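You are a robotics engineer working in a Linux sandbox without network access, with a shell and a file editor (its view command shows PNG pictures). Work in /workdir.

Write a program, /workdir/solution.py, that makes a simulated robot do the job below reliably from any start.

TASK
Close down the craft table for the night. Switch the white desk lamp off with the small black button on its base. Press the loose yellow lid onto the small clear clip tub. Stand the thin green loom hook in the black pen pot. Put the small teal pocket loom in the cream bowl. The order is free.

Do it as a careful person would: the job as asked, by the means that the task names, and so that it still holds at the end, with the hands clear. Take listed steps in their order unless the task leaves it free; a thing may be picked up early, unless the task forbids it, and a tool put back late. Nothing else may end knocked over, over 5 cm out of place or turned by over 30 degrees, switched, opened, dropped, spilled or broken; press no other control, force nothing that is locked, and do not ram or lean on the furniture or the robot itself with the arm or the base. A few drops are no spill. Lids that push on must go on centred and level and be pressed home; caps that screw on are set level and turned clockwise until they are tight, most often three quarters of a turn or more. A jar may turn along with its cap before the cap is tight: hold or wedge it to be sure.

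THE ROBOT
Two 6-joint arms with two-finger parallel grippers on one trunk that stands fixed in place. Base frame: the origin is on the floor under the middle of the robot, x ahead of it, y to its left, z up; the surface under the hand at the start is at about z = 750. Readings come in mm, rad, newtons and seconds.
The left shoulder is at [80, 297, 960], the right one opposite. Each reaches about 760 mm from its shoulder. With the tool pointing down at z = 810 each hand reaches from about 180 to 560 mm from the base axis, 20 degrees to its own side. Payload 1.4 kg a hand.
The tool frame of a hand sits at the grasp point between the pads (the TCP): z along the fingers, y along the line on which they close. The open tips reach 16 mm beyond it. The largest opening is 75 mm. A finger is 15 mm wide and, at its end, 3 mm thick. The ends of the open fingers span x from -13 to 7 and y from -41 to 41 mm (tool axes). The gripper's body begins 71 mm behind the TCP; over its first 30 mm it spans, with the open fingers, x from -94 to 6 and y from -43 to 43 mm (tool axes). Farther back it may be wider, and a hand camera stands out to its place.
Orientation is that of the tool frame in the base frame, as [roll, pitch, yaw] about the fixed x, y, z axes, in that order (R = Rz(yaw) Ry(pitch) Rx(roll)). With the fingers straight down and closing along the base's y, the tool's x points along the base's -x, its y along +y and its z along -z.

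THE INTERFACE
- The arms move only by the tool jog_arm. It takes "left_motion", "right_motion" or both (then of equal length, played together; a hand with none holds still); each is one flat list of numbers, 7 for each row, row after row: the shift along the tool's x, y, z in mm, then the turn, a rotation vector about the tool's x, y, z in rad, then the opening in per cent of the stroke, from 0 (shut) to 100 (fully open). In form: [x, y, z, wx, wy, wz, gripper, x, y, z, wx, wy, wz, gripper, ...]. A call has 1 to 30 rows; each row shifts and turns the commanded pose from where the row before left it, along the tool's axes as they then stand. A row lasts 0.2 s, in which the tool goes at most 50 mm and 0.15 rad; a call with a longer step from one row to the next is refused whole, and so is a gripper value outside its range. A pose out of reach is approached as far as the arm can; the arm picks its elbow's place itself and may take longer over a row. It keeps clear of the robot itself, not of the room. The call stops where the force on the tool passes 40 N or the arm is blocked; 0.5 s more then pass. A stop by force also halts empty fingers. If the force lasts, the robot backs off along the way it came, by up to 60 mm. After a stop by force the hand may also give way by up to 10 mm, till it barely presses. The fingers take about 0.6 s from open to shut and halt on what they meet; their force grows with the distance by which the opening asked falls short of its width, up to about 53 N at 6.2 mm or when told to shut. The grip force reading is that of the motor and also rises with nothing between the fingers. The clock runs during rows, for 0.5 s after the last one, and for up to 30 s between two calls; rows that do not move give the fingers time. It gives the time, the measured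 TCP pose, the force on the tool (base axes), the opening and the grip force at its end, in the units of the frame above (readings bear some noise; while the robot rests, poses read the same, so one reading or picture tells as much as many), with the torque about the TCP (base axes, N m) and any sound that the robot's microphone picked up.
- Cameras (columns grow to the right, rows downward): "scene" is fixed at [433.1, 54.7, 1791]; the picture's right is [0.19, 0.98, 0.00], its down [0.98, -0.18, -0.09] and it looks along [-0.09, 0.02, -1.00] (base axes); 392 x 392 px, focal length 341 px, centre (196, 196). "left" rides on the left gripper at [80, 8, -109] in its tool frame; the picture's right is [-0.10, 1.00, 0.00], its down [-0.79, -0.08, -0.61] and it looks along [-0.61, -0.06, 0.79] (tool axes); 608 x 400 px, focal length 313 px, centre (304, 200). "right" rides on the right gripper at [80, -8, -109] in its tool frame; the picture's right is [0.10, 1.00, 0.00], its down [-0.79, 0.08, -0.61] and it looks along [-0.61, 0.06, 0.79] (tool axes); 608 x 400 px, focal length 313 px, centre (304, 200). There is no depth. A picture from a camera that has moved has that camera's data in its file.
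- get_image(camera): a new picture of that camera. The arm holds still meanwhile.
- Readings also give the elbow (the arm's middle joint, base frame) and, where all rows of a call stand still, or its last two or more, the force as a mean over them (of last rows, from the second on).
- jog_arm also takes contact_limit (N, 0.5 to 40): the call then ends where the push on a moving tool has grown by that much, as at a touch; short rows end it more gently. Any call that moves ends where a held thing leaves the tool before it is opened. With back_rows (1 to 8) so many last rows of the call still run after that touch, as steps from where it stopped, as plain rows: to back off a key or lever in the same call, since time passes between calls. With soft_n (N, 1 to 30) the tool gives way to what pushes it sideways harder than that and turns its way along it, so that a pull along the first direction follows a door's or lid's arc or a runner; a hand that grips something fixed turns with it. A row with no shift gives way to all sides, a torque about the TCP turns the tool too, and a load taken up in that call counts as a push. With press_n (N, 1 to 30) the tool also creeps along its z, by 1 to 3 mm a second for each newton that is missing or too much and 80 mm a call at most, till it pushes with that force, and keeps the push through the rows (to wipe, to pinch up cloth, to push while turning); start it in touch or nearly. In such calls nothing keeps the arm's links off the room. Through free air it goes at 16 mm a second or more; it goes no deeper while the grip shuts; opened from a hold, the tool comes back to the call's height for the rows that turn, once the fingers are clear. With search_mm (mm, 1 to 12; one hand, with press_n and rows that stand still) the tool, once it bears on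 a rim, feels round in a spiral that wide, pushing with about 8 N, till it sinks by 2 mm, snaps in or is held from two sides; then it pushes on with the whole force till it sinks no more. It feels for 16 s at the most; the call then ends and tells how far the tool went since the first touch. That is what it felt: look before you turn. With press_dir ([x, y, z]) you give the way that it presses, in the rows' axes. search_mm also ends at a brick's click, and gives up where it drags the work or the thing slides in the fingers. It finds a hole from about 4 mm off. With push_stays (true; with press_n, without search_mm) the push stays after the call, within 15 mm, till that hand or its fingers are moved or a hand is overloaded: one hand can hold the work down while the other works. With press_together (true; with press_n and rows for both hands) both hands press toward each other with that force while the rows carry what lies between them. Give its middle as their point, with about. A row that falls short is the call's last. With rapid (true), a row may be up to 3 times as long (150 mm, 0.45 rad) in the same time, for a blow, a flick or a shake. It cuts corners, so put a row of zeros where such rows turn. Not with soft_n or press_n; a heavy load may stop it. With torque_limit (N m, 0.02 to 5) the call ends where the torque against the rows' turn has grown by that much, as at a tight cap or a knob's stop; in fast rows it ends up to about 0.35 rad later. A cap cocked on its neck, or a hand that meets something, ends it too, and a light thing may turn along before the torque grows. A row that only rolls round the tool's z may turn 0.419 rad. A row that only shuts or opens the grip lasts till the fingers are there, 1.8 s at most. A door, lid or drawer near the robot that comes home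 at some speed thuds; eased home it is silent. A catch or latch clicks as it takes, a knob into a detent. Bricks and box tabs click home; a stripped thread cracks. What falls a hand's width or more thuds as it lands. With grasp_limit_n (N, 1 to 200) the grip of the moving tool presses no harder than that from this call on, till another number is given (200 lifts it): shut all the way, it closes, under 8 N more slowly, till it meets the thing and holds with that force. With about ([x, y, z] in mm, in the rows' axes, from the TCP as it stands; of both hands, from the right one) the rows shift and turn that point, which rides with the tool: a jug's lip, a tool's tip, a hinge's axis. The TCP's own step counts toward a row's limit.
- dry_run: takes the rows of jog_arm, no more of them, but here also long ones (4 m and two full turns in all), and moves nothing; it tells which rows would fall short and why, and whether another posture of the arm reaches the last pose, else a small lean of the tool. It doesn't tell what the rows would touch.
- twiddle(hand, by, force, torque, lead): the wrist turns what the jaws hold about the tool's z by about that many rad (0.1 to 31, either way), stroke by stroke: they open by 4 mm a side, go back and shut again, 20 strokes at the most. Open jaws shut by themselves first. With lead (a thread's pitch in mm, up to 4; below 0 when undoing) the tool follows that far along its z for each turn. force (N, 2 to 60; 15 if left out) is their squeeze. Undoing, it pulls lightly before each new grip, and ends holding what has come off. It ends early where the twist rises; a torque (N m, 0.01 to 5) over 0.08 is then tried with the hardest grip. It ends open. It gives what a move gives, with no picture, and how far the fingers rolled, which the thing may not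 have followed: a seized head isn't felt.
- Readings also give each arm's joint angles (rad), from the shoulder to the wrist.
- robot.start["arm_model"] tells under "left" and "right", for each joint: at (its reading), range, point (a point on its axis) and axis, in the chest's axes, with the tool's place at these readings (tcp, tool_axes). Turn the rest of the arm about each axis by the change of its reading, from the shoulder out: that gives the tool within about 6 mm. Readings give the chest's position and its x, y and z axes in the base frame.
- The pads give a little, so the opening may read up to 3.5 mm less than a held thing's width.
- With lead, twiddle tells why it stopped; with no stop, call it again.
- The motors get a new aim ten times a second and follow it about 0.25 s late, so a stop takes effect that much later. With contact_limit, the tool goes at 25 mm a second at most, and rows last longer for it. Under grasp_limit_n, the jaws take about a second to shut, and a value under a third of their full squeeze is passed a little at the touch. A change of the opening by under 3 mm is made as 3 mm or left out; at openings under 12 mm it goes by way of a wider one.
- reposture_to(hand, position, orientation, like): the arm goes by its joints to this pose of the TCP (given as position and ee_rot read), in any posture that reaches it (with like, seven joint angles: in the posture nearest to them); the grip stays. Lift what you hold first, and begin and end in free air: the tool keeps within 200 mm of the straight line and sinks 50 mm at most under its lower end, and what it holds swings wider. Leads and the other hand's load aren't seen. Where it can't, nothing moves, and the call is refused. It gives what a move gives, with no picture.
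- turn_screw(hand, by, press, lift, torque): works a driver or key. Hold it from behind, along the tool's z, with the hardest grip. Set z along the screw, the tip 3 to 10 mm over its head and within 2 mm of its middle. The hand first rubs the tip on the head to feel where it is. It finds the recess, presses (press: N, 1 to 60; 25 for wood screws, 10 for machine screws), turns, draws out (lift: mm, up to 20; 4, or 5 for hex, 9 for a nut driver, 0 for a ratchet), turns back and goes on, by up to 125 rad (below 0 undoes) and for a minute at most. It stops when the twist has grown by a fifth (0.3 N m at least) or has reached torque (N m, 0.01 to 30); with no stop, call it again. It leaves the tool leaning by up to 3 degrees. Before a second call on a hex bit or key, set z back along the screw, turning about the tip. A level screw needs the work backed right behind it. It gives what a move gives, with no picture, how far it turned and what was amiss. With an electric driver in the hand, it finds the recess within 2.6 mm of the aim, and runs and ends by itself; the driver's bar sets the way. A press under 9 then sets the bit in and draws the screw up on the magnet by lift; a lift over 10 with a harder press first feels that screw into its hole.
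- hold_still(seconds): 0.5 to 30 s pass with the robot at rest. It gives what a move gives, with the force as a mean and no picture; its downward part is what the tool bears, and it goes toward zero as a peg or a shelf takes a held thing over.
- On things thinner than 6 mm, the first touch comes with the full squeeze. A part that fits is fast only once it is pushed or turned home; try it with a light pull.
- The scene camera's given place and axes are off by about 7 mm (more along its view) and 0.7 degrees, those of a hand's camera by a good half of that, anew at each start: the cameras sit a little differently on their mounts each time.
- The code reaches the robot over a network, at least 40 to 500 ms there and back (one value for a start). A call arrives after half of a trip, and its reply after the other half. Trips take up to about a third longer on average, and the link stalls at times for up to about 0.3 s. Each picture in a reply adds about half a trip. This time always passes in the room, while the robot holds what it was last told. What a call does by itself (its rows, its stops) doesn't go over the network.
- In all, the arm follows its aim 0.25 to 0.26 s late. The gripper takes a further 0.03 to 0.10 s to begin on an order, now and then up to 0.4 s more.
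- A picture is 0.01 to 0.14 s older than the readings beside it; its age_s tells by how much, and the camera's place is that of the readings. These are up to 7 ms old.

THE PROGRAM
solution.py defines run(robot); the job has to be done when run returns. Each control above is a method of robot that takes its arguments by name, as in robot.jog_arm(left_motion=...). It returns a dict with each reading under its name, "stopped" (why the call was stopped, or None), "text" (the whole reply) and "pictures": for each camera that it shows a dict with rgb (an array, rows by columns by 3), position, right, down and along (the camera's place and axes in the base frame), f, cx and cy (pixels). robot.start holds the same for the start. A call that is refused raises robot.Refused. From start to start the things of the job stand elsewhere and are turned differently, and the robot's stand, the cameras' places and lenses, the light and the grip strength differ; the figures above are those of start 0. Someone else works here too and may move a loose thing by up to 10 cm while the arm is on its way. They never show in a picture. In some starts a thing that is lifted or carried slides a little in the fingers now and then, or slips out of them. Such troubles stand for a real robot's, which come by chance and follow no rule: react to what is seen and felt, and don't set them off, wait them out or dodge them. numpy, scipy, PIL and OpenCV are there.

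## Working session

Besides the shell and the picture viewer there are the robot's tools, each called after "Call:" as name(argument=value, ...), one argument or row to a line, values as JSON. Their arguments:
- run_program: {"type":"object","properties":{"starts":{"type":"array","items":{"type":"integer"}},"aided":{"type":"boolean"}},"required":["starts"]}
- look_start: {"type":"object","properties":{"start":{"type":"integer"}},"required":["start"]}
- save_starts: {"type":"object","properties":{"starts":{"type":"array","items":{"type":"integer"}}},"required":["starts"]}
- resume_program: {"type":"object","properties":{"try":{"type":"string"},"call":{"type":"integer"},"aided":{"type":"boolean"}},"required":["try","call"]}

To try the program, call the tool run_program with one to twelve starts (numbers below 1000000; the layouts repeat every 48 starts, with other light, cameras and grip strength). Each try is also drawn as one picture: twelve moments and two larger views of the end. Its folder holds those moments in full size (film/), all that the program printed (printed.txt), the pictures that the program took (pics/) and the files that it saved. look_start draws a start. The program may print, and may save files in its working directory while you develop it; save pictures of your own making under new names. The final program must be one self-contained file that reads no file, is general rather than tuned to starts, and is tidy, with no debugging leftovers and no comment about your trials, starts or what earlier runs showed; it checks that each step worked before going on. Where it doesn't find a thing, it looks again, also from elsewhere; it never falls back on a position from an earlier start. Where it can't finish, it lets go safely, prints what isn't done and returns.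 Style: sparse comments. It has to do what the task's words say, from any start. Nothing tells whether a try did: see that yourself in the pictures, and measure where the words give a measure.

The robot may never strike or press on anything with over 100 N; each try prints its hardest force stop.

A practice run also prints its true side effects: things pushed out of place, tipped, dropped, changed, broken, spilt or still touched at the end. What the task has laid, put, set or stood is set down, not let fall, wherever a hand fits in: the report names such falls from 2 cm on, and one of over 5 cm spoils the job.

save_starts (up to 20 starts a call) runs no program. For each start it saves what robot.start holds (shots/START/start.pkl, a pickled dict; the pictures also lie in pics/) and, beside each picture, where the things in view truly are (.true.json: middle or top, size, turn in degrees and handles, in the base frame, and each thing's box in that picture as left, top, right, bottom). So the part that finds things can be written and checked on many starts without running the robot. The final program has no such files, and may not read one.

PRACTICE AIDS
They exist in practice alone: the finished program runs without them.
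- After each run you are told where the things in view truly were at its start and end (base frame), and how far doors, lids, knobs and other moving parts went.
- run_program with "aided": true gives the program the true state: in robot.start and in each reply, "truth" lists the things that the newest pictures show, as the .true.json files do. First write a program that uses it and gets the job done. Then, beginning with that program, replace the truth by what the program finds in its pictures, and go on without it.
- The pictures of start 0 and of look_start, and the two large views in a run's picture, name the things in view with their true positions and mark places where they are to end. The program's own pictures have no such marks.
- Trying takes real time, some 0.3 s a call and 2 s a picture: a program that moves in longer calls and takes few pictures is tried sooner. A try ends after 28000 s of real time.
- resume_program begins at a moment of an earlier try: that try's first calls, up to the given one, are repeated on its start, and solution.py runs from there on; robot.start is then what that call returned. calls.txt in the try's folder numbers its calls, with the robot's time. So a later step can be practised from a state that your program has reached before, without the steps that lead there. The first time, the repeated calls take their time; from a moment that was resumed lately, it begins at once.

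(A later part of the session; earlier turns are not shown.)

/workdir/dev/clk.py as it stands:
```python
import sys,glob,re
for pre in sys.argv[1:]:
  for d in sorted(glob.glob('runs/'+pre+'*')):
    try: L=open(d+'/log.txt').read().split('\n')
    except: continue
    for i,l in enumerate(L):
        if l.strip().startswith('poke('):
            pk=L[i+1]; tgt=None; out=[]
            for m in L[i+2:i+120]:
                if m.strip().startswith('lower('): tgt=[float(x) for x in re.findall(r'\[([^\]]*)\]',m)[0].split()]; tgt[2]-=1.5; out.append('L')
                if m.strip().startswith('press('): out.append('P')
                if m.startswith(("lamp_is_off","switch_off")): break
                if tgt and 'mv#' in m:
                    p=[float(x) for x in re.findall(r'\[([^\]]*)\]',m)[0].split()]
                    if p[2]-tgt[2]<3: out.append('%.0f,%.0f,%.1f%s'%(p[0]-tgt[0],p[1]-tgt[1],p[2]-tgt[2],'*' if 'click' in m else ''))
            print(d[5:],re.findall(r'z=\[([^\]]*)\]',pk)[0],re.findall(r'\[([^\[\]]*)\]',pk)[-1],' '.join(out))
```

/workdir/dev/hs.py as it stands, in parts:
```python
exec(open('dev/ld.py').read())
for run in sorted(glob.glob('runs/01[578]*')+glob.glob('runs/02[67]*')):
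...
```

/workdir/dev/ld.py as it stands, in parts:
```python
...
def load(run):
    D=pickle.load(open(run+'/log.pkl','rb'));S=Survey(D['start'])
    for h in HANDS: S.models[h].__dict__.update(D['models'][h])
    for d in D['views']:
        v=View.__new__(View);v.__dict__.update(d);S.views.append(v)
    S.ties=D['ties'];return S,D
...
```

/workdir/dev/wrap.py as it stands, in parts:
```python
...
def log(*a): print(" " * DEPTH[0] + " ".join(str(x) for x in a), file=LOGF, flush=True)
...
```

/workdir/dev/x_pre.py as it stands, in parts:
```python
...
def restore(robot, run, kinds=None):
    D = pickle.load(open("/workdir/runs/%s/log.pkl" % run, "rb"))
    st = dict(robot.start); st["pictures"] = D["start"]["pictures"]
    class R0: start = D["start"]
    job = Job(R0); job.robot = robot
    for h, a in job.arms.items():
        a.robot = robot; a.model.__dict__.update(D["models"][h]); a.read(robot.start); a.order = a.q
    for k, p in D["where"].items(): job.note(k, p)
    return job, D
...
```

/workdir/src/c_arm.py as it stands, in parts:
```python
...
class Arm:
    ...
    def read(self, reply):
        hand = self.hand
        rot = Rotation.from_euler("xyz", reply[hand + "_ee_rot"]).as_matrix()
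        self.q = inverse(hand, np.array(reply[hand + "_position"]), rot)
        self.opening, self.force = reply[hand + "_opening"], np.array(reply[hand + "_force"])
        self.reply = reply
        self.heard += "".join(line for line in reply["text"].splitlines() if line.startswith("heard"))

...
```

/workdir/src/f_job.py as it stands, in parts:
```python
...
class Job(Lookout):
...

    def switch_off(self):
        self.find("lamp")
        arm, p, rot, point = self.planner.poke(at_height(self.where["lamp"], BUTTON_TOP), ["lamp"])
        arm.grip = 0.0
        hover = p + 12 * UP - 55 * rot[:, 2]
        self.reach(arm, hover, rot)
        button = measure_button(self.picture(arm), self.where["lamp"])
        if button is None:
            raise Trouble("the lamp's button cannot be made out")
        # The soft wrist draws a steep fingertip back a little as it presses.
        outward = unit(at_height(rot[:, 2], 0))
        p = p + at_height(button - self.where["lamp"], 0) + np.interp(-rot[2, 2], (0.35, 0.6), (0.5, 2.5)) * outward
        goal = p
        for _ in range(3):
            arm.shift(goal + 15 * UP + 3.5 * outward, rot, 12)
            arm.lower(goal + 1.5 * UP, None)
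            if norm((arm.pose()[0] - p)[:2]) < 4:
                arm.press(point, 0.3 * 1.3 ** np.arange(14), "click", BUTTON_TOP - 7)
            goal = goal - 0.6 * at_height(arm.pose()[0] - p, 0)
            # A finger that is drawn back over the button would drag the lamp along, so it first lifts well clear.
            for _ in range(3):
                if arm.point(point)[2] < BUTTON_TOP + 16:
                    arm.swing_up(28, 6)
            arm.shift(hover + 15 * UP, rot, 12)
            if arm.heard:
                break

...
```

Call:
run_program(
  starts=[163,259,67,171],
  aided=true,
)

```text
start 163: the program ran to its end; ended at 1352 s after 488 calls; force stops 1, the hardest at 40 N; side effects: desk lamp tipped; desk lamp was pushed out of place; picture: runs/033_start163/film.png
truly, at the start (base frame, mm): desk lamp switch middle [770.0, -17.0, 772.0], slid to -0.0 (shut 0.0, open 2.0); clip tub middle [471.0, 21.0, 765.0], turned -135.0 degrees; spare loom hook middle [315.0, 170.0, 753.0], turned -1.0 degrees; pocket loom middle [375.0, -166.0, 761.0], turned 83.0 degrees; sorting bowl top [362.0, -341.0, 757.0], turned 94.0 degrees; pencil middle [269.0, -86.0, 839.0], turned 156.0 degrees; pen middle [263.0, -55.0, 825.0], turned -147.0 degrees; marker pen middle [239.0, -89.0, 821.0], turned -160.0 degrees; pencil middle [211.0, -58.0, 839.0], turned -26.0 degrees; pen middle [239.0, -44.0, 825.0], turned -85.0 degrees; pen pot middle [240.0, -72.0, 799.0], turned 93.0 degrees; sorting bowl middle [362.0, -341.0, 769.0], turned 94.0 degrees; lid middle [590.0, 50.0, 755.0], turned -90.0 degrees
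truly, at the end (base frame, mm): clip tub middle [471.0, 21.0, 765.0], turned -135.0 degrees; spare loom hook middle [315.0, 170.0, 753.0], turned -1.0 degrees; pen pot top [240.0, -72.0, 754.0], turned 93.0 degrees; pocket loom middle [375.0, -166.0, 761.0], turned 83.0 degrees; sorting bowl top [362.0, -341.0, 757.0], turned 94.0 degrees; sorting bowl middle [362.0, -341.0, 769.0], turned 94.0 degrees; marker pen middle [239.0, -89.0, 821.0], turned -160.0 degrees; pencil middle [211.0, -58.0, 839.0], turned -26.0 degrees; pen pot middle [240.0, -72.0, 799.0], turned 93.0 degrees; pen middle [239.0, -44.0, 825.0], turned -85.0 degrees; loom hook middle [588.0, -542.0, 753.0], turned 48.0 degrees
truly, parts that move: desk lamp switch slides from 0 (shut) to 2 (open) mm: -0 at the start, -0 to 0.7 on the way, -0 at the end; band drawer slides from 0 (shut) to 280 (open) mm: 0 at the start, 0 to 0 on the way, 0 at the end
Setback: the lamp was not found.
Setback: the lamp was not found.
Setback: the lamp was not found.
Setback: the lamp was not found.
[(True, 2, [774.2, -13.0]), (False, 0, [774.2, -13.0]), (False, 0, [774.2, -13.0]), (False, 0, [774.2, -13.0]), (False, 0, [774.2, -13.0])]

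start 259: the program ran to its end; ended at 1363 s after 471 calls; force stops 1, the hardest at 40 N; side effects: desk lamp tipped; desk lamp was pushed out of place; picture: runs/033_start259/film.png
truly, at the start (base frame, mm): desk lamp switch middle [770.0, -17.0, 772.0], slid to -0.0 (shut 0.0, open 2.0); clip tub middle [471.0, 21.0, 765.0], turned -135.0 degrees; spare loom hook middle [315.0, 170.0, 753.0], turned -1.0 degrees; pocket loom middle [375.0, -166.0, 761.0], turned 83.0 degrees; sorting bowl top [362.0, -341.0, 757.0], turned 94.0 degrees; pencil middle [269.0, -86.0, 839.0], turned 156.0 degrees; pen middle [216.0, -87.0, 825.0], turned 29.0 degrees; marker pen middle [239.0, -89.0, 821.0], turned -160.0 degrees; pen middle [239.0, -44.0, 825.0], turned -85.0 degrees; pen middle [263.0, -55.0, 825.0], turned -147.0 degrees; pencil middle [211.0, -58.0, 839.0], turned -26.0 degrees; pen pot middle [240.0, -72.0, 799.0], turned 93.0 degrees; sorting bowl middle [362.0, -341.0, 769.0], turned 94.0 degrees; band drawer middle [392.0, -120.0, 651.0], slid to 0.0 (shut 0.0, open 280.0); lid middle [590.0, 50.0, 755.0], turned -90.0 degrees
truly, at the end (base frame, mm): desk lamp switch middle [751.0, 13.0, 806.0], slid to -0.0 (shut 0.0, open 2.0); clip tub middle [471.0, 21.0, 765.0], turned -135.0 degrees; spare loom hook middle [315.0, 170.0, 753.0], turned -1.0 degrees; pen pot top [240.0, -72.0, 754.0], turned 93.0 degrees; pocket loom middle [375.0, -166.0, 761.0], turned 83.0 degrees; sorting bowl top [362.0, -341.0, 757.0], turned 94.0 degrees; sorting bowl middle [362.0, -341.0, 769.0], turned 94.0 degrees; pencil middle [269.0, -86.0, 839.0], turned 156.0 degrees; pen middle [216.0, -87.0, 825.0], turned 29.0 degrees; marker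 pen middle [239.0, -89.0, 821.0], turned -160.0 degrees; pencil middle [211.0, -58.0, 839.0], turned -26.0 degrees; pen middle [263.0, -55.0, 825.0], turned -147.0 degrees; pen pot middle [240.0, -72.0, 799.0], turned 93.0 degrees; pen middle [239.0, -44.0, 825.0], turned -85.0 degrees; loom hook middle [588.0, -542.0, 753.0], turned 48.0 degrees
truly, parts that move: desk lamp switch slides from 0 (shut) to 2 (open) mm: -0 at the start, -0 to 0.2 on the way, -0 at the end; band drawer slides from 0 (shut) to 280 (open) mm: 0 at the start, 0 to 0 on the way, 0 at the end; top right chest drawer slides from 0 (shut) to 343 (open) mm: 0 at the start, 0 to 0 on the way, 0 at the end
Setback: a move was cut short.
Setback: the lamp was not found.
Setback: the lamp was not found.
Setback: the lamp was not found.
Setback: the lamp was not found.
[(False, 2, [775.4, -12.1]), (False, 0, [775.4, -12.1]), (False, 0, [775.4, -12.1]), (False, 0, [775.4, -12.1]), (False, 0, [775.4, -12.1])]

start 67: the program ran to its end; ended at 191 s after 113 calls; force stops 0; side effects: none; picture: runs/033_start67/film.png
truly, at the start (base frame, mm): desk lamp switch middle [770.0, -17.0, 772.0], slid to -0.0 (shut 0.0, open 2.0); clip tub middle [471.0, 21.0, 765.0], turned -135.0 degrees; spare loom hook middle [315.0, 170.0, 753.0], turned -1.0 degrees; pen pot top [240.0, -72.0, 754.0], turned 93.0 degrees; pocket loom middle [375.0, -166.0, 761.0], turned 83.0 degrees; sorting bowl top [362.0, -341.0, 757.0], turned 94.0 degrees; pencil middle [269.0, -86.0, 839.0], turned 156.0 degrees; pen middle [239.0, -44.0, 825.0], turned -85.0 degrees; pen middle [216.0, -87.0, 825.0], turned 29.0 degrees; marker pen middle [239.0, -89.0, 821.0], turned -160.0 degrees;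 pen middle [263.0, -55.0, 825.0], turned -147.0 degrees; pencil middle [211.0, -58.0, 839.0], turned -26.0 degrees; pen pot middle [240.0, -72.0, 799.0], turned 93.0 degrees; sorting bowl middle [362.0, -341.0, 769.0], turned 94.0 degrees; lid middle [590.0, 50.0, 755.0], turned -90.0 degrees
truly, at the end (base frame, mm): desk lamp switch middle [770.0, -17.0, 772.0], slid to -0.0 (shut 0.0, open 2.0); clip tub middle [471.0, 21.0, 765.0], turned -135.0 degrees; spare loom hook middle [315.0, 170.0, 753.0], turned -1.0 degrees; pen pot top [240.0, -72.0, 754.0], turned 93.0 degrees; pocket loom middle [375.0, -166.0, 761.0], turned 83.0 degrees; sorting bowl top [362.0, -341.0, 757.0], turned 94.0 degrees; sorting bowl middle [362.0, -341.0, 769.0], turned 94.0 degrees; pencil middle [269.0, -86.0, 839.0], turned 156.0 degrees; pen middle [216.0, -87.0, 825.0], turned 29.0 degrees; marker pen middle [239.0, -89.0, 821.0], turned -160.0 degrees; pencil middle [211.0, -58.0, 839.0], turned -26.0 degrees; pen middle [263.0, -55.0, 825.0], turned -147.0 degrees; pen pot middle [240.0, -72.0, 799.0], turned 93.0 degrees; pen middle [239.0, -44.0, 825.0], turned -85.0 degrees; band drawer middle [392.0, -120.0, 651.0], slid to 0.0 (shut 0.0, open 280.0); loom hook middle [588.0, -542.0, 753.0], turned 48.0 degrees
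truly, parts that move: desk lamp switch slides from 0 (shut) to 2 (open) mm: -0 at the start, -0 to 0.8 on the way, -0 at the end; band drawer slides from 0 (shut) to 280 (open) mm: 0 at the start, 0 to 0 on the way, 0 at the end
Setback: the lamp's button cannot be made out.
[(True, 1, [772.9, -13.5]), (False, 0, [771.7, -11.9]), (True, 1, [771.9, -11.8]), (True, 1, [772.0, -11.8]), (True, 1, [771.9, -11.9])]

start 171: the program ran to its end; ended at 266 s after 150 calls; force stops 0; side effects: none; picture: runs/033_start171/film.png
truly, at the start (base frame, mm): desk lamp switch middle [770.0, 183.0, 772.0], slid to -0.0 (shut 0.0, open 2.0); clip tub middle [488.0, 369.0, 765.0], turned -146.0 degrees; spare loom hook middle [286.0, 207.0, 753.0], turned -76.0 degrees; pen pot top [276.0, 3.0, 754.0], turned -160.0 degrees; pocket loom middle [396.0, 26.0, 761.0], turned 138.0 degrees; sorting bowl top [377.0, -137.0, 757.0], turned 112.0 degrees; pencil middle [271.0, -29.0, 839.0], turned 81.0 degrees; pencil middle [281.0, 34.0, 839.0], turned -97.0 degrees; pen middle [249.0, -6.0, 825.0], turned 22.0 degrees; pen middle [297.0, -16.0, 825.0], turned 136.0 degrees; pen middle [253.0, 20.0, 825.0], turned -40.0 degrees; marker pen middle [292.0, 7.0, 821.0], turned -53.0 degrees; pen pot middle [276.0, 3.0, 799.0], turned -160.0 degrees; sorting bowl middle [377.0, -137.0, 769.0], turned 112.0 degrees; lid middle [590.0, 250.0, 755.0], turned -90.0 degrees
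truly, at the end (base frame, mm): desk lamp switch middle [770.0, 183.0, 772.0], slid to -0.0 (shut 0.0, open 2.0); clip tub middle [488.0, 369.0, 765.0], turned -146.0 degrees; spare loom hook middle [286.0, 207.0, 753.0], turned -76.0 degrees; pocket loom middle [396.0, 26.0, 761.0], turned 138.0 degrees; sorting bowl top [377.0, -137.0, 757.0], turned 112.0 degrees; kitchen scale middle [350.0, -550.0, 759.0], turned -90.0 degrees; kitchen scale tare button middle [264.0, -605.0, 769.0], slid to -0.0 (shut 0.0, open 2.0); sorting bowl middle [377.0, -137.0, 769.0], turned 112.0 degrees; pencil middle [271.0, -29.0, 839.0], turned 81.0 degrees; pencil middle [281.0, 34.0, 839.0], turned -97.0 degrees; pen middle [253.0, 20.0, 825.0], turned -40.0 degrees; pen middle [249.0, -6.0, 825.0], turned 22.0 degrees; marker pen middle [292.0, 7.0, 821.0], turned -53.0 degrees; pen pot middle [276.0, 3.0, 799.0], turned -160.0 degrees; loom hook middle [588.0, -342.0, 753.0], turned 48.0 degrees; tool drawer middle [392.0, -580.0, 651.0], slid to 0.0 (shut 0.0, open 280.0)
truly, parts that move: desk lamp switch slides from 0 (shut) to 2 (open) mm: -0 at the start, -0 to 1.2 on the way, -0 at the end; band drawer slides from 0 (shut) to 280 (open) mm: 0 at the start, 0 to 0 on the way, 0 at the end; kitchen scale tare button slides from 0 (shut) to 2 (open) mm: -0 at the start, -0 to -0 on the way, -0 at the end; tool drawer slides from 0 (shut) to 280 (open) mm: 0 at the start, 0 to 0 on the way, 0 at the end
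[(True, 1, [785.2, 187.6]), (True, 1, [785.4, 187.9]), (True, 1, [785.9, 187.6]), (True, 1, [785.7, 187.6]), (True, 1, [786.2, 187.1])]
```

```bash
cd /workdir && python dev/clk.py 033 | sed -E 's/ 0\.93  0\.1. -0\.34//; s/ 0\.   -2\.98 15\.7 //; s/P.* ([^ ]+\*)/P..\1/' | cut -c1-250
```

```text
033_start163   L 0,-1,-0.1 P..-1,0,-0.8* -2,-0,2.5
033_start171  0.9  -0.14 -0.42 -0.    2.97 15.7  L 0,0,2.7 0,0,1.5 P..-1,1,-3.3* -0,-0,-2.1
033_start171  0.9  -0.14 -0.42 -0.    2.97 15.7  L -1,0,-0.2 P..-1,2,-3.2* -0,1,-0.9
033_start171  0.9  -0.14 -0.42 -0.    2.97 15.7  L 0,2,2.2 0,1,2.9 -1,1,-1.7 P..-2,1,-2.5* -1,0,-1.8
033_start171  0.9  -0.14 -0.42 -0.    2.97 15.7  L -1,1,2.8 -1,0,-0.4 P..-2,-1,-3.1* -1,-2,-0.5
033_start171  0.9  -0.14 -0.42 -0.    2.97 15.7  L 0,-0,2.3 -0,-0,1.5 P..-2,-0,-3.0* -1,-1,-1.6
033_start259   L 0,1,1.8 P..-1,0,0.4* -1,1,-1.1 -3,1,2.7
033_start67   L -0,-1,2.3 -0,-0,1.3 P..-1,-0,-1.6* -1,0,-1.1
033_start67   
033_start67   L -1,-0,2.2 0,-0,0.6 P..-1,-0,-2.9* -0,-0,-1.2
033_start67   L -0,-1,2.6 -1,0,2.0 P..-2,-1,-1.8* -1,0,-0.4
033_start67   L -1,0,1.2 P..-0,-2,-2.0* 0,-2,-0.4
```

```bash
cd /workdir && cat > /tmp/t.py <<'EOF'
exec(open('dev/ld.py').read())
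np.set_printoptions(precision=0)
import re
for run in sys.argv[1:]:
    D=pickle.load(open('runs/%s/log.pkl'%run,'rb')); M=D['moves']
    L=[l for l in open('runs/%s/log.txt'%run).read().split('\n')]
    k=-1; on=False; n=0
    for l in L:
        if 'mv#' in l: k+=1
        if 'measure_button' in l: on=True; n+=1
        if l.startswith('switch_off') and n: break
        if on:
            if 'mv#' in l:
                m=M[k]; print(re.sub(r' o0.0 g\d+ lag \[.*?\]','',l.strip())[:120],'q',1e3*m[2][1:4],'ord',1e3*(m[3]-m[2])[1:4],'cmd',1e3*(m[4]-m[2])[1:4],m[6])
            else: print(l[:110])
EOF
python /tmp/t.py 033_start163 033_start259
```

```text
 measure_button(view, [774.19 -13.01   0.09]) #38
  => [773.5  -11.29   0.09] 0.0s
mv#39 r t100 [765.  -10.5 801.8] F [1.1 1.  1.3] q [1672.  337.  -66.] ord [ -9.  56. -26.] cmd [ 4. 23. -4.] 13
 lower(right, [760.36 -12.87 784.67], None) #39
mv#40 r t101 [762.8 -12.1 795.3] F [-5.1 -1.7  3.1] q [1668.  342.  -36.] ord [  3.   7. -17.] cmd [ -8.  32. -25.] 2
mv#41 r t102 [760.4 -13.5 783.1] F [ 4.2  1.6 -1.3] q [1677.  361.  -55.] ord [ -1. -10.   6.] cmd [-11.  15.  -3.] 2
  => -1.57 2.1s
 press(right, [ 0.   -2.98 15.7 ], arr(14,), click, 768.00) #41
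mv#42 r t103 [760.4 -13.2 783.1] F [ 2.2  1.4 -0.6] q [1680.  358.  -55.] ord [ 7. 12. 14.] cmd [-10.  20.   4.] 1
mv#43 r t104 [760.3 -13.1 782.5] F [-2.2 -0.2  2. ] q [1687.  341.  -43.] ord [-0. 30.  4.] cmd [-17.  37.  -6.] 1
mv#44 r t105 [759.6 -12.5 782.4] F [-3.6 -1.5  1.3] >> stopped in row 1 (right hand): the force on the tool passed its l q [1682.  347.  -38.] ord [0. 0. 0.] cmd [0. 0. 0.] 1
  => True 3.5s
mv#45 r t106 [758.5 -13.1 785.7] F [ 14.5   6.2 -10.3] q [1628.  449.  -89.] ord [   0. -102.   51.] cmd [   0. -102.   51.] 6
mv#46 r t108 [757.3 -13.4 789.2] F [ 15.    7.1 -11.7] o0.2 g1 lag [  -1  -13 -113   14   -5   -2] q [1606.  457.  -50.] ord [-32.  -8. -39.] cmd [ -13. -113.   14.] 6
mv#47 r t110 [755.4  -9.7 800.4] F [ 3.8  0.6 -6.1] o0.2 g2 lag [ -3 -32 -94 -36   9  -1] q [1564.  487.  -26.] ord [-12. -31. -24.] cmd [-32. -94. -36.] 6
mv#48 r t113 [722.3 -20.2 885.5] F [ 6.   2.1 -1.5] >> None ['heard: click'] q [1162. 1201. -569.] ord [ 26.  12. 101.] cmd [-14.  -9.  17.] 12
 measure_button(view, [775.37 -12.11   0.08]) #37
  => [774.41  -9.42   0.08] 0.0s
mv#38 r t106 [764.5  -7.4 800.1] F [-2.9 -0.6  2.6] q [1676.  336.  -71.] ord [ -1.  33. -10.] cmd [ 36. -42.  26.] 13
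 lower(right, [761.27 -11.01 784.67], None) #38
mv#39 r t108 [761.5 -10.4 785. ] F [ 2.   0.9 -1.6] q [1681.  361.  -71.] ord [  5. -15.  13.] cmd [ 20. -43.  27.] 2
  => 0.28 1.7s
 press(right, [ 0.   -2.98 15.7 ], arr(14,), click, 768.00) #39
mv#40 r t109 [760.6 -10.6 783.6] F [ 6.3  2.7 -0.3] >> None ['heard: click'] q [1662.  408.  -99.] ord [ 31. -38.  43.] cmd [ 42. -87.  63.] 1
mv#41 r t110 [760.2 -10.5 782.1] F [-4.5 -0.6  1.6] q [1676.  371.  -62.] ord [14. -2. -2.] cmd [ 25. -52.  18.] 1
  => True 2.7s
mv#42 r t112 [758.3 -10.  785.9] F [ 9.6  4.  -8.4] q [1630.  435.  -62.] ord [ -8. -57.   8.] cmd [ -7. -85.  17.] 6
mv#43 r t114 [756.5  -8.4 791.9] F [ 3.7  2.1 -7.6] q [1600.  453.  -31.] ord [-24. -11. -23.] cmd [-35. -62. -35.] 6
mv#44 r t116 [756.7   9.6 837. ] F [-3.5 -2.7  1.7] >> stopped in row 6 (right hand): the force on the tool passed its l q [1516.  507.  -70.] ord [0. 0. 0.] cmd [0. 0. 0.] 6
 TROUBLE a move was cut short
recover() #44
 draw_back() #44
```

```bash
cd /workdir; ls; wc -l src/*; cat src/c_arm.py
```

```text
build.sh
dev
pics
runs
shots
solution.py
src
start0
  144 src/a_kin.py
  321 src/b_calib.py
  290 src/c_arm.py
  296 src/d_see.py
  191 src/e_plan.py
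  511 src/f_job.py
 1753 total

# ---------------------------------------------------------------- motion

FINGER = np.array([[7, 0, 16], [-3, 0, 16], [7, 3, 16], [-3, 3, 16], [-50, 0, -38], [-70, 0, -56],
                   [7, 24, -55], [7, 24, -70], [-94, 24, -70]], float)
RAILS = np.array(list(itertools.product((-94.0, 7), (-45, 45), (-64, -92))))
SHUT_TIP = np.array(list(itertools.product((-7.5, 7.5), (-3, 3), [15.7])))

# Balls (x, y, z, radius) that fill the links, each in its own frame.
FINGER_BALLS = np.array([[-3, 1, 11, 4.5], [3, 1, 11, 4.5], [-7, 1, 3, 5.5], [2, 1, 3, 5.5], [-15, 2, -6, 6],
                         [1.5, 2, -6, 6], [-22, 3, -17, 8], [0, 3, -16, 7.5], [-33, 5, -31, 10], [-17, 5, -31, 10],
                         [-2, 5, -28, 9.5], [-48, 9, -50, 14], [-27, 9, -50, 15], [-6, 9, -46, 14],
                         [-82, 10, -64, 12], [-8, 10, -64, 16]])
HAND_BALLS = np.array([[x, y, -82, 21] for x in (-76, -44, -12) for y in (-27, 0, 27)]
                      + [[-44, 0, z, 35] for z in (-115, -150, -185)]
                      + [[87, 0, -123, 22], [55, 0, -123, 10], [20, 0, -123, 10]], float)
UPPER_BALLS = np.array([[0, 0, z, 48] for z in (0, 66, 132, 198, 264)], float)
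FORE_BALLS = np.array([[x, 0, 55, 42] for x in (40, 95, 150, 200)], float)
WRIST_BALLS = np.array([[0, 0, 0, 46], [64, 0, 68, 48]], float)
EMPTY = np.zeros((0, 4))


def hand_balls(opening):
    finger = FINGER_BALLS + [0, opening / 2, 0, 0]
    return np.r_[HAND_BALLS, finger, finger * [1, -1, 1, 1]]


def distance(outside):
    """Distance from a solid, given how far a point is outside it along each of its measures."""
    return norm(np.maximum(outside, 0)) + np.minimum(outside.max(axis=-1), 0)


def placed(balls, p, rot):
    centres = p[..., None, :] + balls[:, :3] @ np.swapaxes(rot, -1, -2)
    return np.concatenate([centres, np.broadcast_to(balls[:, 3:], centres.shape[:-1] + (1,))], axis=-1)


class Arm:
    """One soft arm, steered by its joints so that friction and stiffness can be allowed for."""

    FRICTION, LOAD_FRICTION = np.array([4, 2, 2, 3, 5.5, 4.5]) * 1e-3, np.array([12.5, 4, 5]) * 1e-3
    STIFFNESS = np.array([80.0, 80, 80, 10, 10, 10]) * 1e3

    def __init__(self, robot, hand, model):
        self.robot, self.hand, self.model = robot, hand, model
        self.sense, self.drag, self.slack = np.zeros((3, 6))
        self.grip, self.load, self.heard = 100.0, EMPTY, ""
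        self.read(robot.start)
        self.order = self.q

    def read(self, reply):
        hand = self.hand
        rot = Rotation.from_euler("xyz", reply[hand + "_ee_rot"]).as_matrix()
        self.q = inverse(hand, np.array(reply[hand + "_position"]), rot)
        self.opening, self.force = reply[hand + "_opening"], np.array(reply[hand + "_force"])
        self.reply = reply
        self.heard += "".join(line for line in reply["text"].splitlines() if line.startswith("heard"))

    def pose(self):
        return self.model.tool(self.q + self.slack, self.sense)

    def point(self, local):
        p, rot = self.pose()
        return p + local @ rot.T

    def joints(self, p, rot):
        return self.model.joints(p, rot, self.sense) - self.slack

    def outline(self):
        """Corner points of both fingers and of their rails."""
        fingers = [(FINGER + [0, self.opening / 2, 0]) * [1, side, 1] for side in (1, -1)]
        return [self.point(part) for part in (*fingers, RAILS)]

    def balls(self, q, opening=None, load=None):
        hand = np.r_[hand_balls(self.opening if opening is None else opening), self.load if load is None else load]
        parts = zip((UPPER_BALLS, FORE_BALLS, WRIST_BALLS, hand), self.model.frames(q))
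        return np.concatenate([placed(balls, *frame) for balls, frame in parts], axis=-2)

    def send(self, orders, **options):
        """Give the motors these aims in turn; tell whether all were carried out."""
        p, rot = forward(self.hand, np.array([self.order, *orders]))
        back = np.swapaxes(rot[:-1], 1, 2)
        rows = []
        for shift, twist in zip(apply(back, p[1:] - p[:-1]), log_rot(back @ rot[1:])):
            n = int(max(norm(shift) / 48, norm(twist) / 0.145) / (3 if options.get("rapid") else 1)) + 1
            rows += [[*shift / n @ exp_rot(twist * k / n), *twist / n, self.grip] for k in range(n)]
        before, self.order = self.order, orders[-1]
        for part in np.array_split(np.array(rows), (len(rows) + 29) // 30):
            try:
                self.read(self.robot.jog_arm(**{self.hand + "_motion": part.ravel().tolist()}, **options))
            except self.robot.Refused as refusal:
                self.order = before
                raise Trouble(f"a move was refused ({refusal})") from refusal
            if self.reply["stopped"] or "out of reach" in self.reply["text"]:
                self.order, self.drag = self.q, np.zeros(6)
                return False
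        return True

    def lead(self, q):
        """The aim that overcomes the joints' friction at these angles."""
        return q + self.drag * (self.FRICTION + (self.LOAD_FRICTION * np.abs(burden(q))) @ np.eye(6)[1:4])

    def follow(self, path, extra=0.0):
        orders = []
        for last, q in zip([self.q, *path], path):
            self.drag = np.clip(self.drag + (q - last) / 0.001, -1, 1)
            self.sense = np.clip(self.sense + (q - last) / 0.002, -1, 1)
            orders.append(np.clip(self.lead(q) + extra, LOW + 0.005, HIGH - 0.005))
        if not self.send(orders):
            raise Trouble("a move was cut short")

    def glide(self, path, speed):
        """Go along a path through free air, with a soft start and stop; speed in mm a row."""
        p, rot = forward(self.hand, path)
        twist, bend = norm(log_rot(rot[1:] @ np.swapaxes(rot[:-1], 1, 2))), np.abs(np.diff(path[:, 2]))
        way = np.r_[0, np.cumsum(np.max([norm(np.diff(p, axis=0)), 330 * twist, 170 * bend], axis=0) + 1e-6)]
        rows = np.arange(int(way[-1] / speed) + 2)
        pace = np.cumsum(np.minimum(np.minimum(rows, rows[::-1]) * 0.4 + 0.3, 1))
        marks = pace / pace[-1] * way[-1]
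        self.follow(np.stack([np.interp(marks, way, joint) for joint in path.T], axis=1))
        self.order = self.lead(self.q)

    def line(self, p, rot):
        """Joint angles along the straight way to a pose; given no axes, the tool may turn to spare the joints."""
        here, axes = self.pose()
        t = np.linspace(0, 1, 13)[:, None]
        if rot is None:
            slope = 1e3 * (self.model.tool(self.q + self.slack + 1e-3 * np.eye(6), self.sense)[0] - here)
            return self.q + t * (slope @ np.linalg.solve(slope.T @ slope + 150 ** 2 * np.eye(3), p - here))
        path = self.joints(here + t * (p - here), exp_rot(t * log_rot(rot @ axes.T)) @ axes)
        if not in_range(path[-1], 0.005) or np.isnan(path).any():
            raise Trouble("a pose is out of reach")
        return path + (self.q - path[0]) * (1 - t)

    def shift(self, p, rot, speed=18):
        self.glide(self.line(p, rot), speed)

    def swing_up(self, height, speed):
        """Lift the tool from the shoulder alone, which also takes it a little outward."""
        angle = height / norm((self.pose()[0] - shoulder(self.hand))[:2])
        self.glide(np.linspace(self.q, self.q - angle * np.eye(6)[1], 5), speed)

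    def settle(self, p, rot, tolerance=0.8, slack=2.5):
        """Nudge the tool until it stands within tolerance sideways and within slack in height."""
        for _ in range(6):
            miss = p - self.pose()[0]
            if norm(miss[:2]) < tolerance and abs(miss[2]) < slack:
                return
            self.shift(p, rot, 4)

    def torques(self, point):
        """What the joints have to give for one newton downward at a point of the tool."""
        slope, rot = jacobian(self.hand, self.q), forward(self.hand, self.q)[1]
        return -slope[2] - np.cross(slope[3:].T, rot @ point)[:, 2]

    def lower(self, p, rot):
        """Feel down to a pose in short steps, until a touch or a sound; tell the height that is left."""
        self.heard, extra, torques = "", np.zeros(6), self.torques(np.zeros(3))
        height, push = self.pose()[0][2] - p[2], 0
        for _ in range(20):
            if height < 0.6 + 0.5 * max(push, 0) or push > 3 or self.heard:
                break
            self.follow(self.line(p + max(height - 2, -0.3) * UP, rot)[[6, 12]], extra)
            height, extra = self.pose()[0][2] - p[2], self.order - self.lead(self.q)
            push = extra * self.STIFFNESS @ torques / (torques @ torques)
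        if push > 2:
            self.drag = np.zeros(6)
            self.send([self.q])
        self.order = self.lead(self.q)
        return height

    def press(self, point, forces, sound, deepest):
        """Push a point of the tool straight down, ever harder, until the sound is heard; then let up."""
        give, start, rest = self.torques(point) / self.STIFFNESS, self.point(point), self.order
        for force in forces:
            if sound in self.heard or self.point(point)[2] < deepest or norm(self.point(point) - start) > 12:
                break
            # An aim that stays far from the tool makes the robot stop, so such a push is kept short.
            short = bool(norm(forward(self.hand, rest + force * give)[0] - forward(self.hand, self.q)[0]) > 92)
            if not self.send([rest + force * give, rest + 8 * give][:1 + short], rapid=short):
                return sound in self.heard
        self.send([rest])
        return sound in self.heard

    def set_grip(self, opening, **options):
        self.grip = float(np.clip(100 * opening / STROKE, 0, 100))
        self.send([self.order], **options)


class Room:
    """What the arms have to keep clear of."""

    MARGIN = 18.0
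    FIXED = np.array([[-90, -440, 790, 152, 440, 858], [-80, -35, 790, -12, 35, 1700]], float)

    def __init__(self, arms):
        self.arms = arms
        # Where a thing's post is left out, its finer parts count instead.
        self.posts, self.parts, self.balls = {}, {}, {}
        # Until they are found, the pot may stand anywhere and the lamp's shade hang anywhere far out.
        self.boxes = {"any pot": np.array([[165, -900, 0, 1000, 900, 932.0]]),
                      "any lamp": np.array([[485, -900, 1040, 1000, 900, 1300.0]]),
                      "clutter": np.array([[165, -900, 0, 1000, 900, 770.0]])}
        self.dice = np.random.default_rng(0)

    def gaps(self, balls, arm, without=(), parts=True):
        """Distance of each ball from everything but its own arm."""
        def chosen(table, *more):
            return np.concatenate([*more, *(part for name, part in table.items() if name not in without)])

        other = self.arms[OTHER[arm.hand]]
        at = balls[..., None, :3]
        posts, boxes = chosen(self.posts, EMPTY), chosen(self.boxes, self.FIXED)
        spheres = chosen(self.balls, EMPTY if "arm" in without else other.balls(other.q),
                         *(self.parts.get(name, EMPTY) for name in without if parts))
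        beside = np.stack([norm(at[..., :2] - posts[:, :2]) - posts[:, 2], at[..., 2] - posts[:, 3]], axis=-1)
        gaps = [distance(beside), distance(np.maximum(boxes[:, :3] - at, at - boxes[:, 3:]))]
        gaps.append(cdist(at.reshape(-1, 3), spheres[:, :3]).reshape(*at.shape[:-2], len(spheres)) - spheres[:, 3])
        # The fingertips may touch the table.
        gaps.append(at[..., 2] - TABLE + 15 * (balls[..., 3:] < 8))
        return np.concatenate(gaps, axis=-1).min(axis=-1) - balls[..., 3]

    def clearance(self, arm, q, without=(), opening=None, load=None):
        """Least distance for each set of joint angles; far below zero where they are out of range."""
        result, valid = np.full(q.shape[:-1], -999.0), in_range(q)
        if valid.any():
            balls = arm.balls(q[valid], opening, load)
            own = norm(balls[:, 11:, None, :3] - balls[:, None, :3, :3]) - balls[:, 11:, None, 3] - 48
            # The robot keeps off its own frame as if the fingers were open, and goes by its readings.
            hand = placed(hand_balls(STROKE), *forward(arm.hand, q[valid]))
            frame = distance(np.maximum(self.FIXED[0, :3] - hand[..., :3], hand[..., :3] - self.FIXED[0, 3:]))
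            result[valid] = np.c_[self.gaps(balls, arm, without), own.min(axis=2), frame - hand[..., 3] - 9].min(axis=1)
        return result

    def route(self, arm, goal):
        """Corners of a clear way in joint space."""
        ends = np.array([arm.q, goal])
        at_ends = self.clearance(arm, np.clip(ends, LOW + 0.041, HIGH - 0.041)) - 2

        def clear(a, b):
            path = np.linspace(a, b, int(np.abs(b - a).max() / 0.035) + 3)[1:-1]
            need = np.minimum(self.MARGIN, (at_ends + 50 * norm(path[:, None] - ends)).min(axis=1))
            return (self.clearance(arm, np.clip(path, LOW + 0.041, HIGH - 0.041)) > need).all()

        def length(via):
            path = np.array([ends[0], via, goal])
            swept = forward(arm.hand, np.r_[np.linspace(*path[:2], 4), np.linspace(*path[1:], 4)])[0]
            return norm(np.diff(path, axis=0)).sum() + norm(np.diff(swept, axis=0)).sum() / (60 if len(arm.load) else 200)

        if clear(*ends):
            return ends
        leaving, arriving = [], []
        for spread in (0.06, 0.15, 0.15, 0.3, 0.3, 0.6, 0.15, 0.3, 0.6, 0.9):
            vias = ends[0] + self.dice.random((200, 1)) * (goal - ends[0]) + spread * self.dice.normal(size=(200, 6))
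            for via in sorted(vias[self.clearance(arm, vias) > self.MARGIN + 6], key=length)[:50]:
                left, arrived = clear(ends[0], via), clear(via, goal)
                if left and arrived:
                    return np.array([ends[0], via, goal])
                leaving += [via] * int(left)
                arriving += [via] * int(arrived)
            pairs = sorted(itertools.product(leaving[-25:], arriving[-25:]), key=lambda pair: norm(pair[0] - pair[1]))
            for first, second in pairs[:40]:
                if clear(first, second):
                    return np.array([ends[0], first, second, goal])
        raise Trouble("there is no clear way")

    def travel(self, arm, goal):
        for corner in self.route(arm, goal)[1:]:
            arm.glide(np.linspace(arm.q, corner, 25), 26 if len(arm.load) else 36)

    def vantage(self, arm, target, distance, without, dislike):
        """Cost and joint angles of the best pose for a picture of target; dislike rates the lines of sight."""
        radial = bearing(target - shoulder(arm.hand))
        options = np.array(list(itertools.product((1, 1.25, 1.6, 2.0), range(-60, 61, 30), range(-30, 71, 10),
                                                  (-80, -40, 0, 40, 80))))
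        far = options[:, 0] * distance
        rot = aim(radial + options[:, 1] * DEG, options[:, 2] * DEG, options[:, 3] * DEG)
        place, axes = arm.model.eye()
        ray = rot @ axes @ unit(np.array([0, -0.42 if len(arm.load) else -0.3, 1]))
        q = arm.joints(target - far[:, None] * ray - rot @ place, rot)
        cost = (2 * np.log(options[:, 0]) + dislike(ray) + 0.1 * norm(q - arm.q)
                + 0.002 * np.abs(options[:, [1, 3]]).sum(axis=1))
        for group in np.array_split(np.argsort(np.where(in_range(q, 0.1), cost, 99)), 20):
            sight = target - np.linspace(0.15, 0.9, 12)[:, None] * (far[:, None] * ray)[group, None]
            sight = np.concatenate([sight, np.full(sight.shape[:2] + (1,), 12.0)], axis=2)
            good = (self.clearance(arm, q[group]) > self.MARGIN + 6) & in_range(q[group], 0.1)
            good &= self.gaps(sight, arm, (*without, *self.boxes), False).min(axis=1) > -6
            if good.any():
                return cost[group[good][0]], q[group[good][0]]
        return np.inf, None
```

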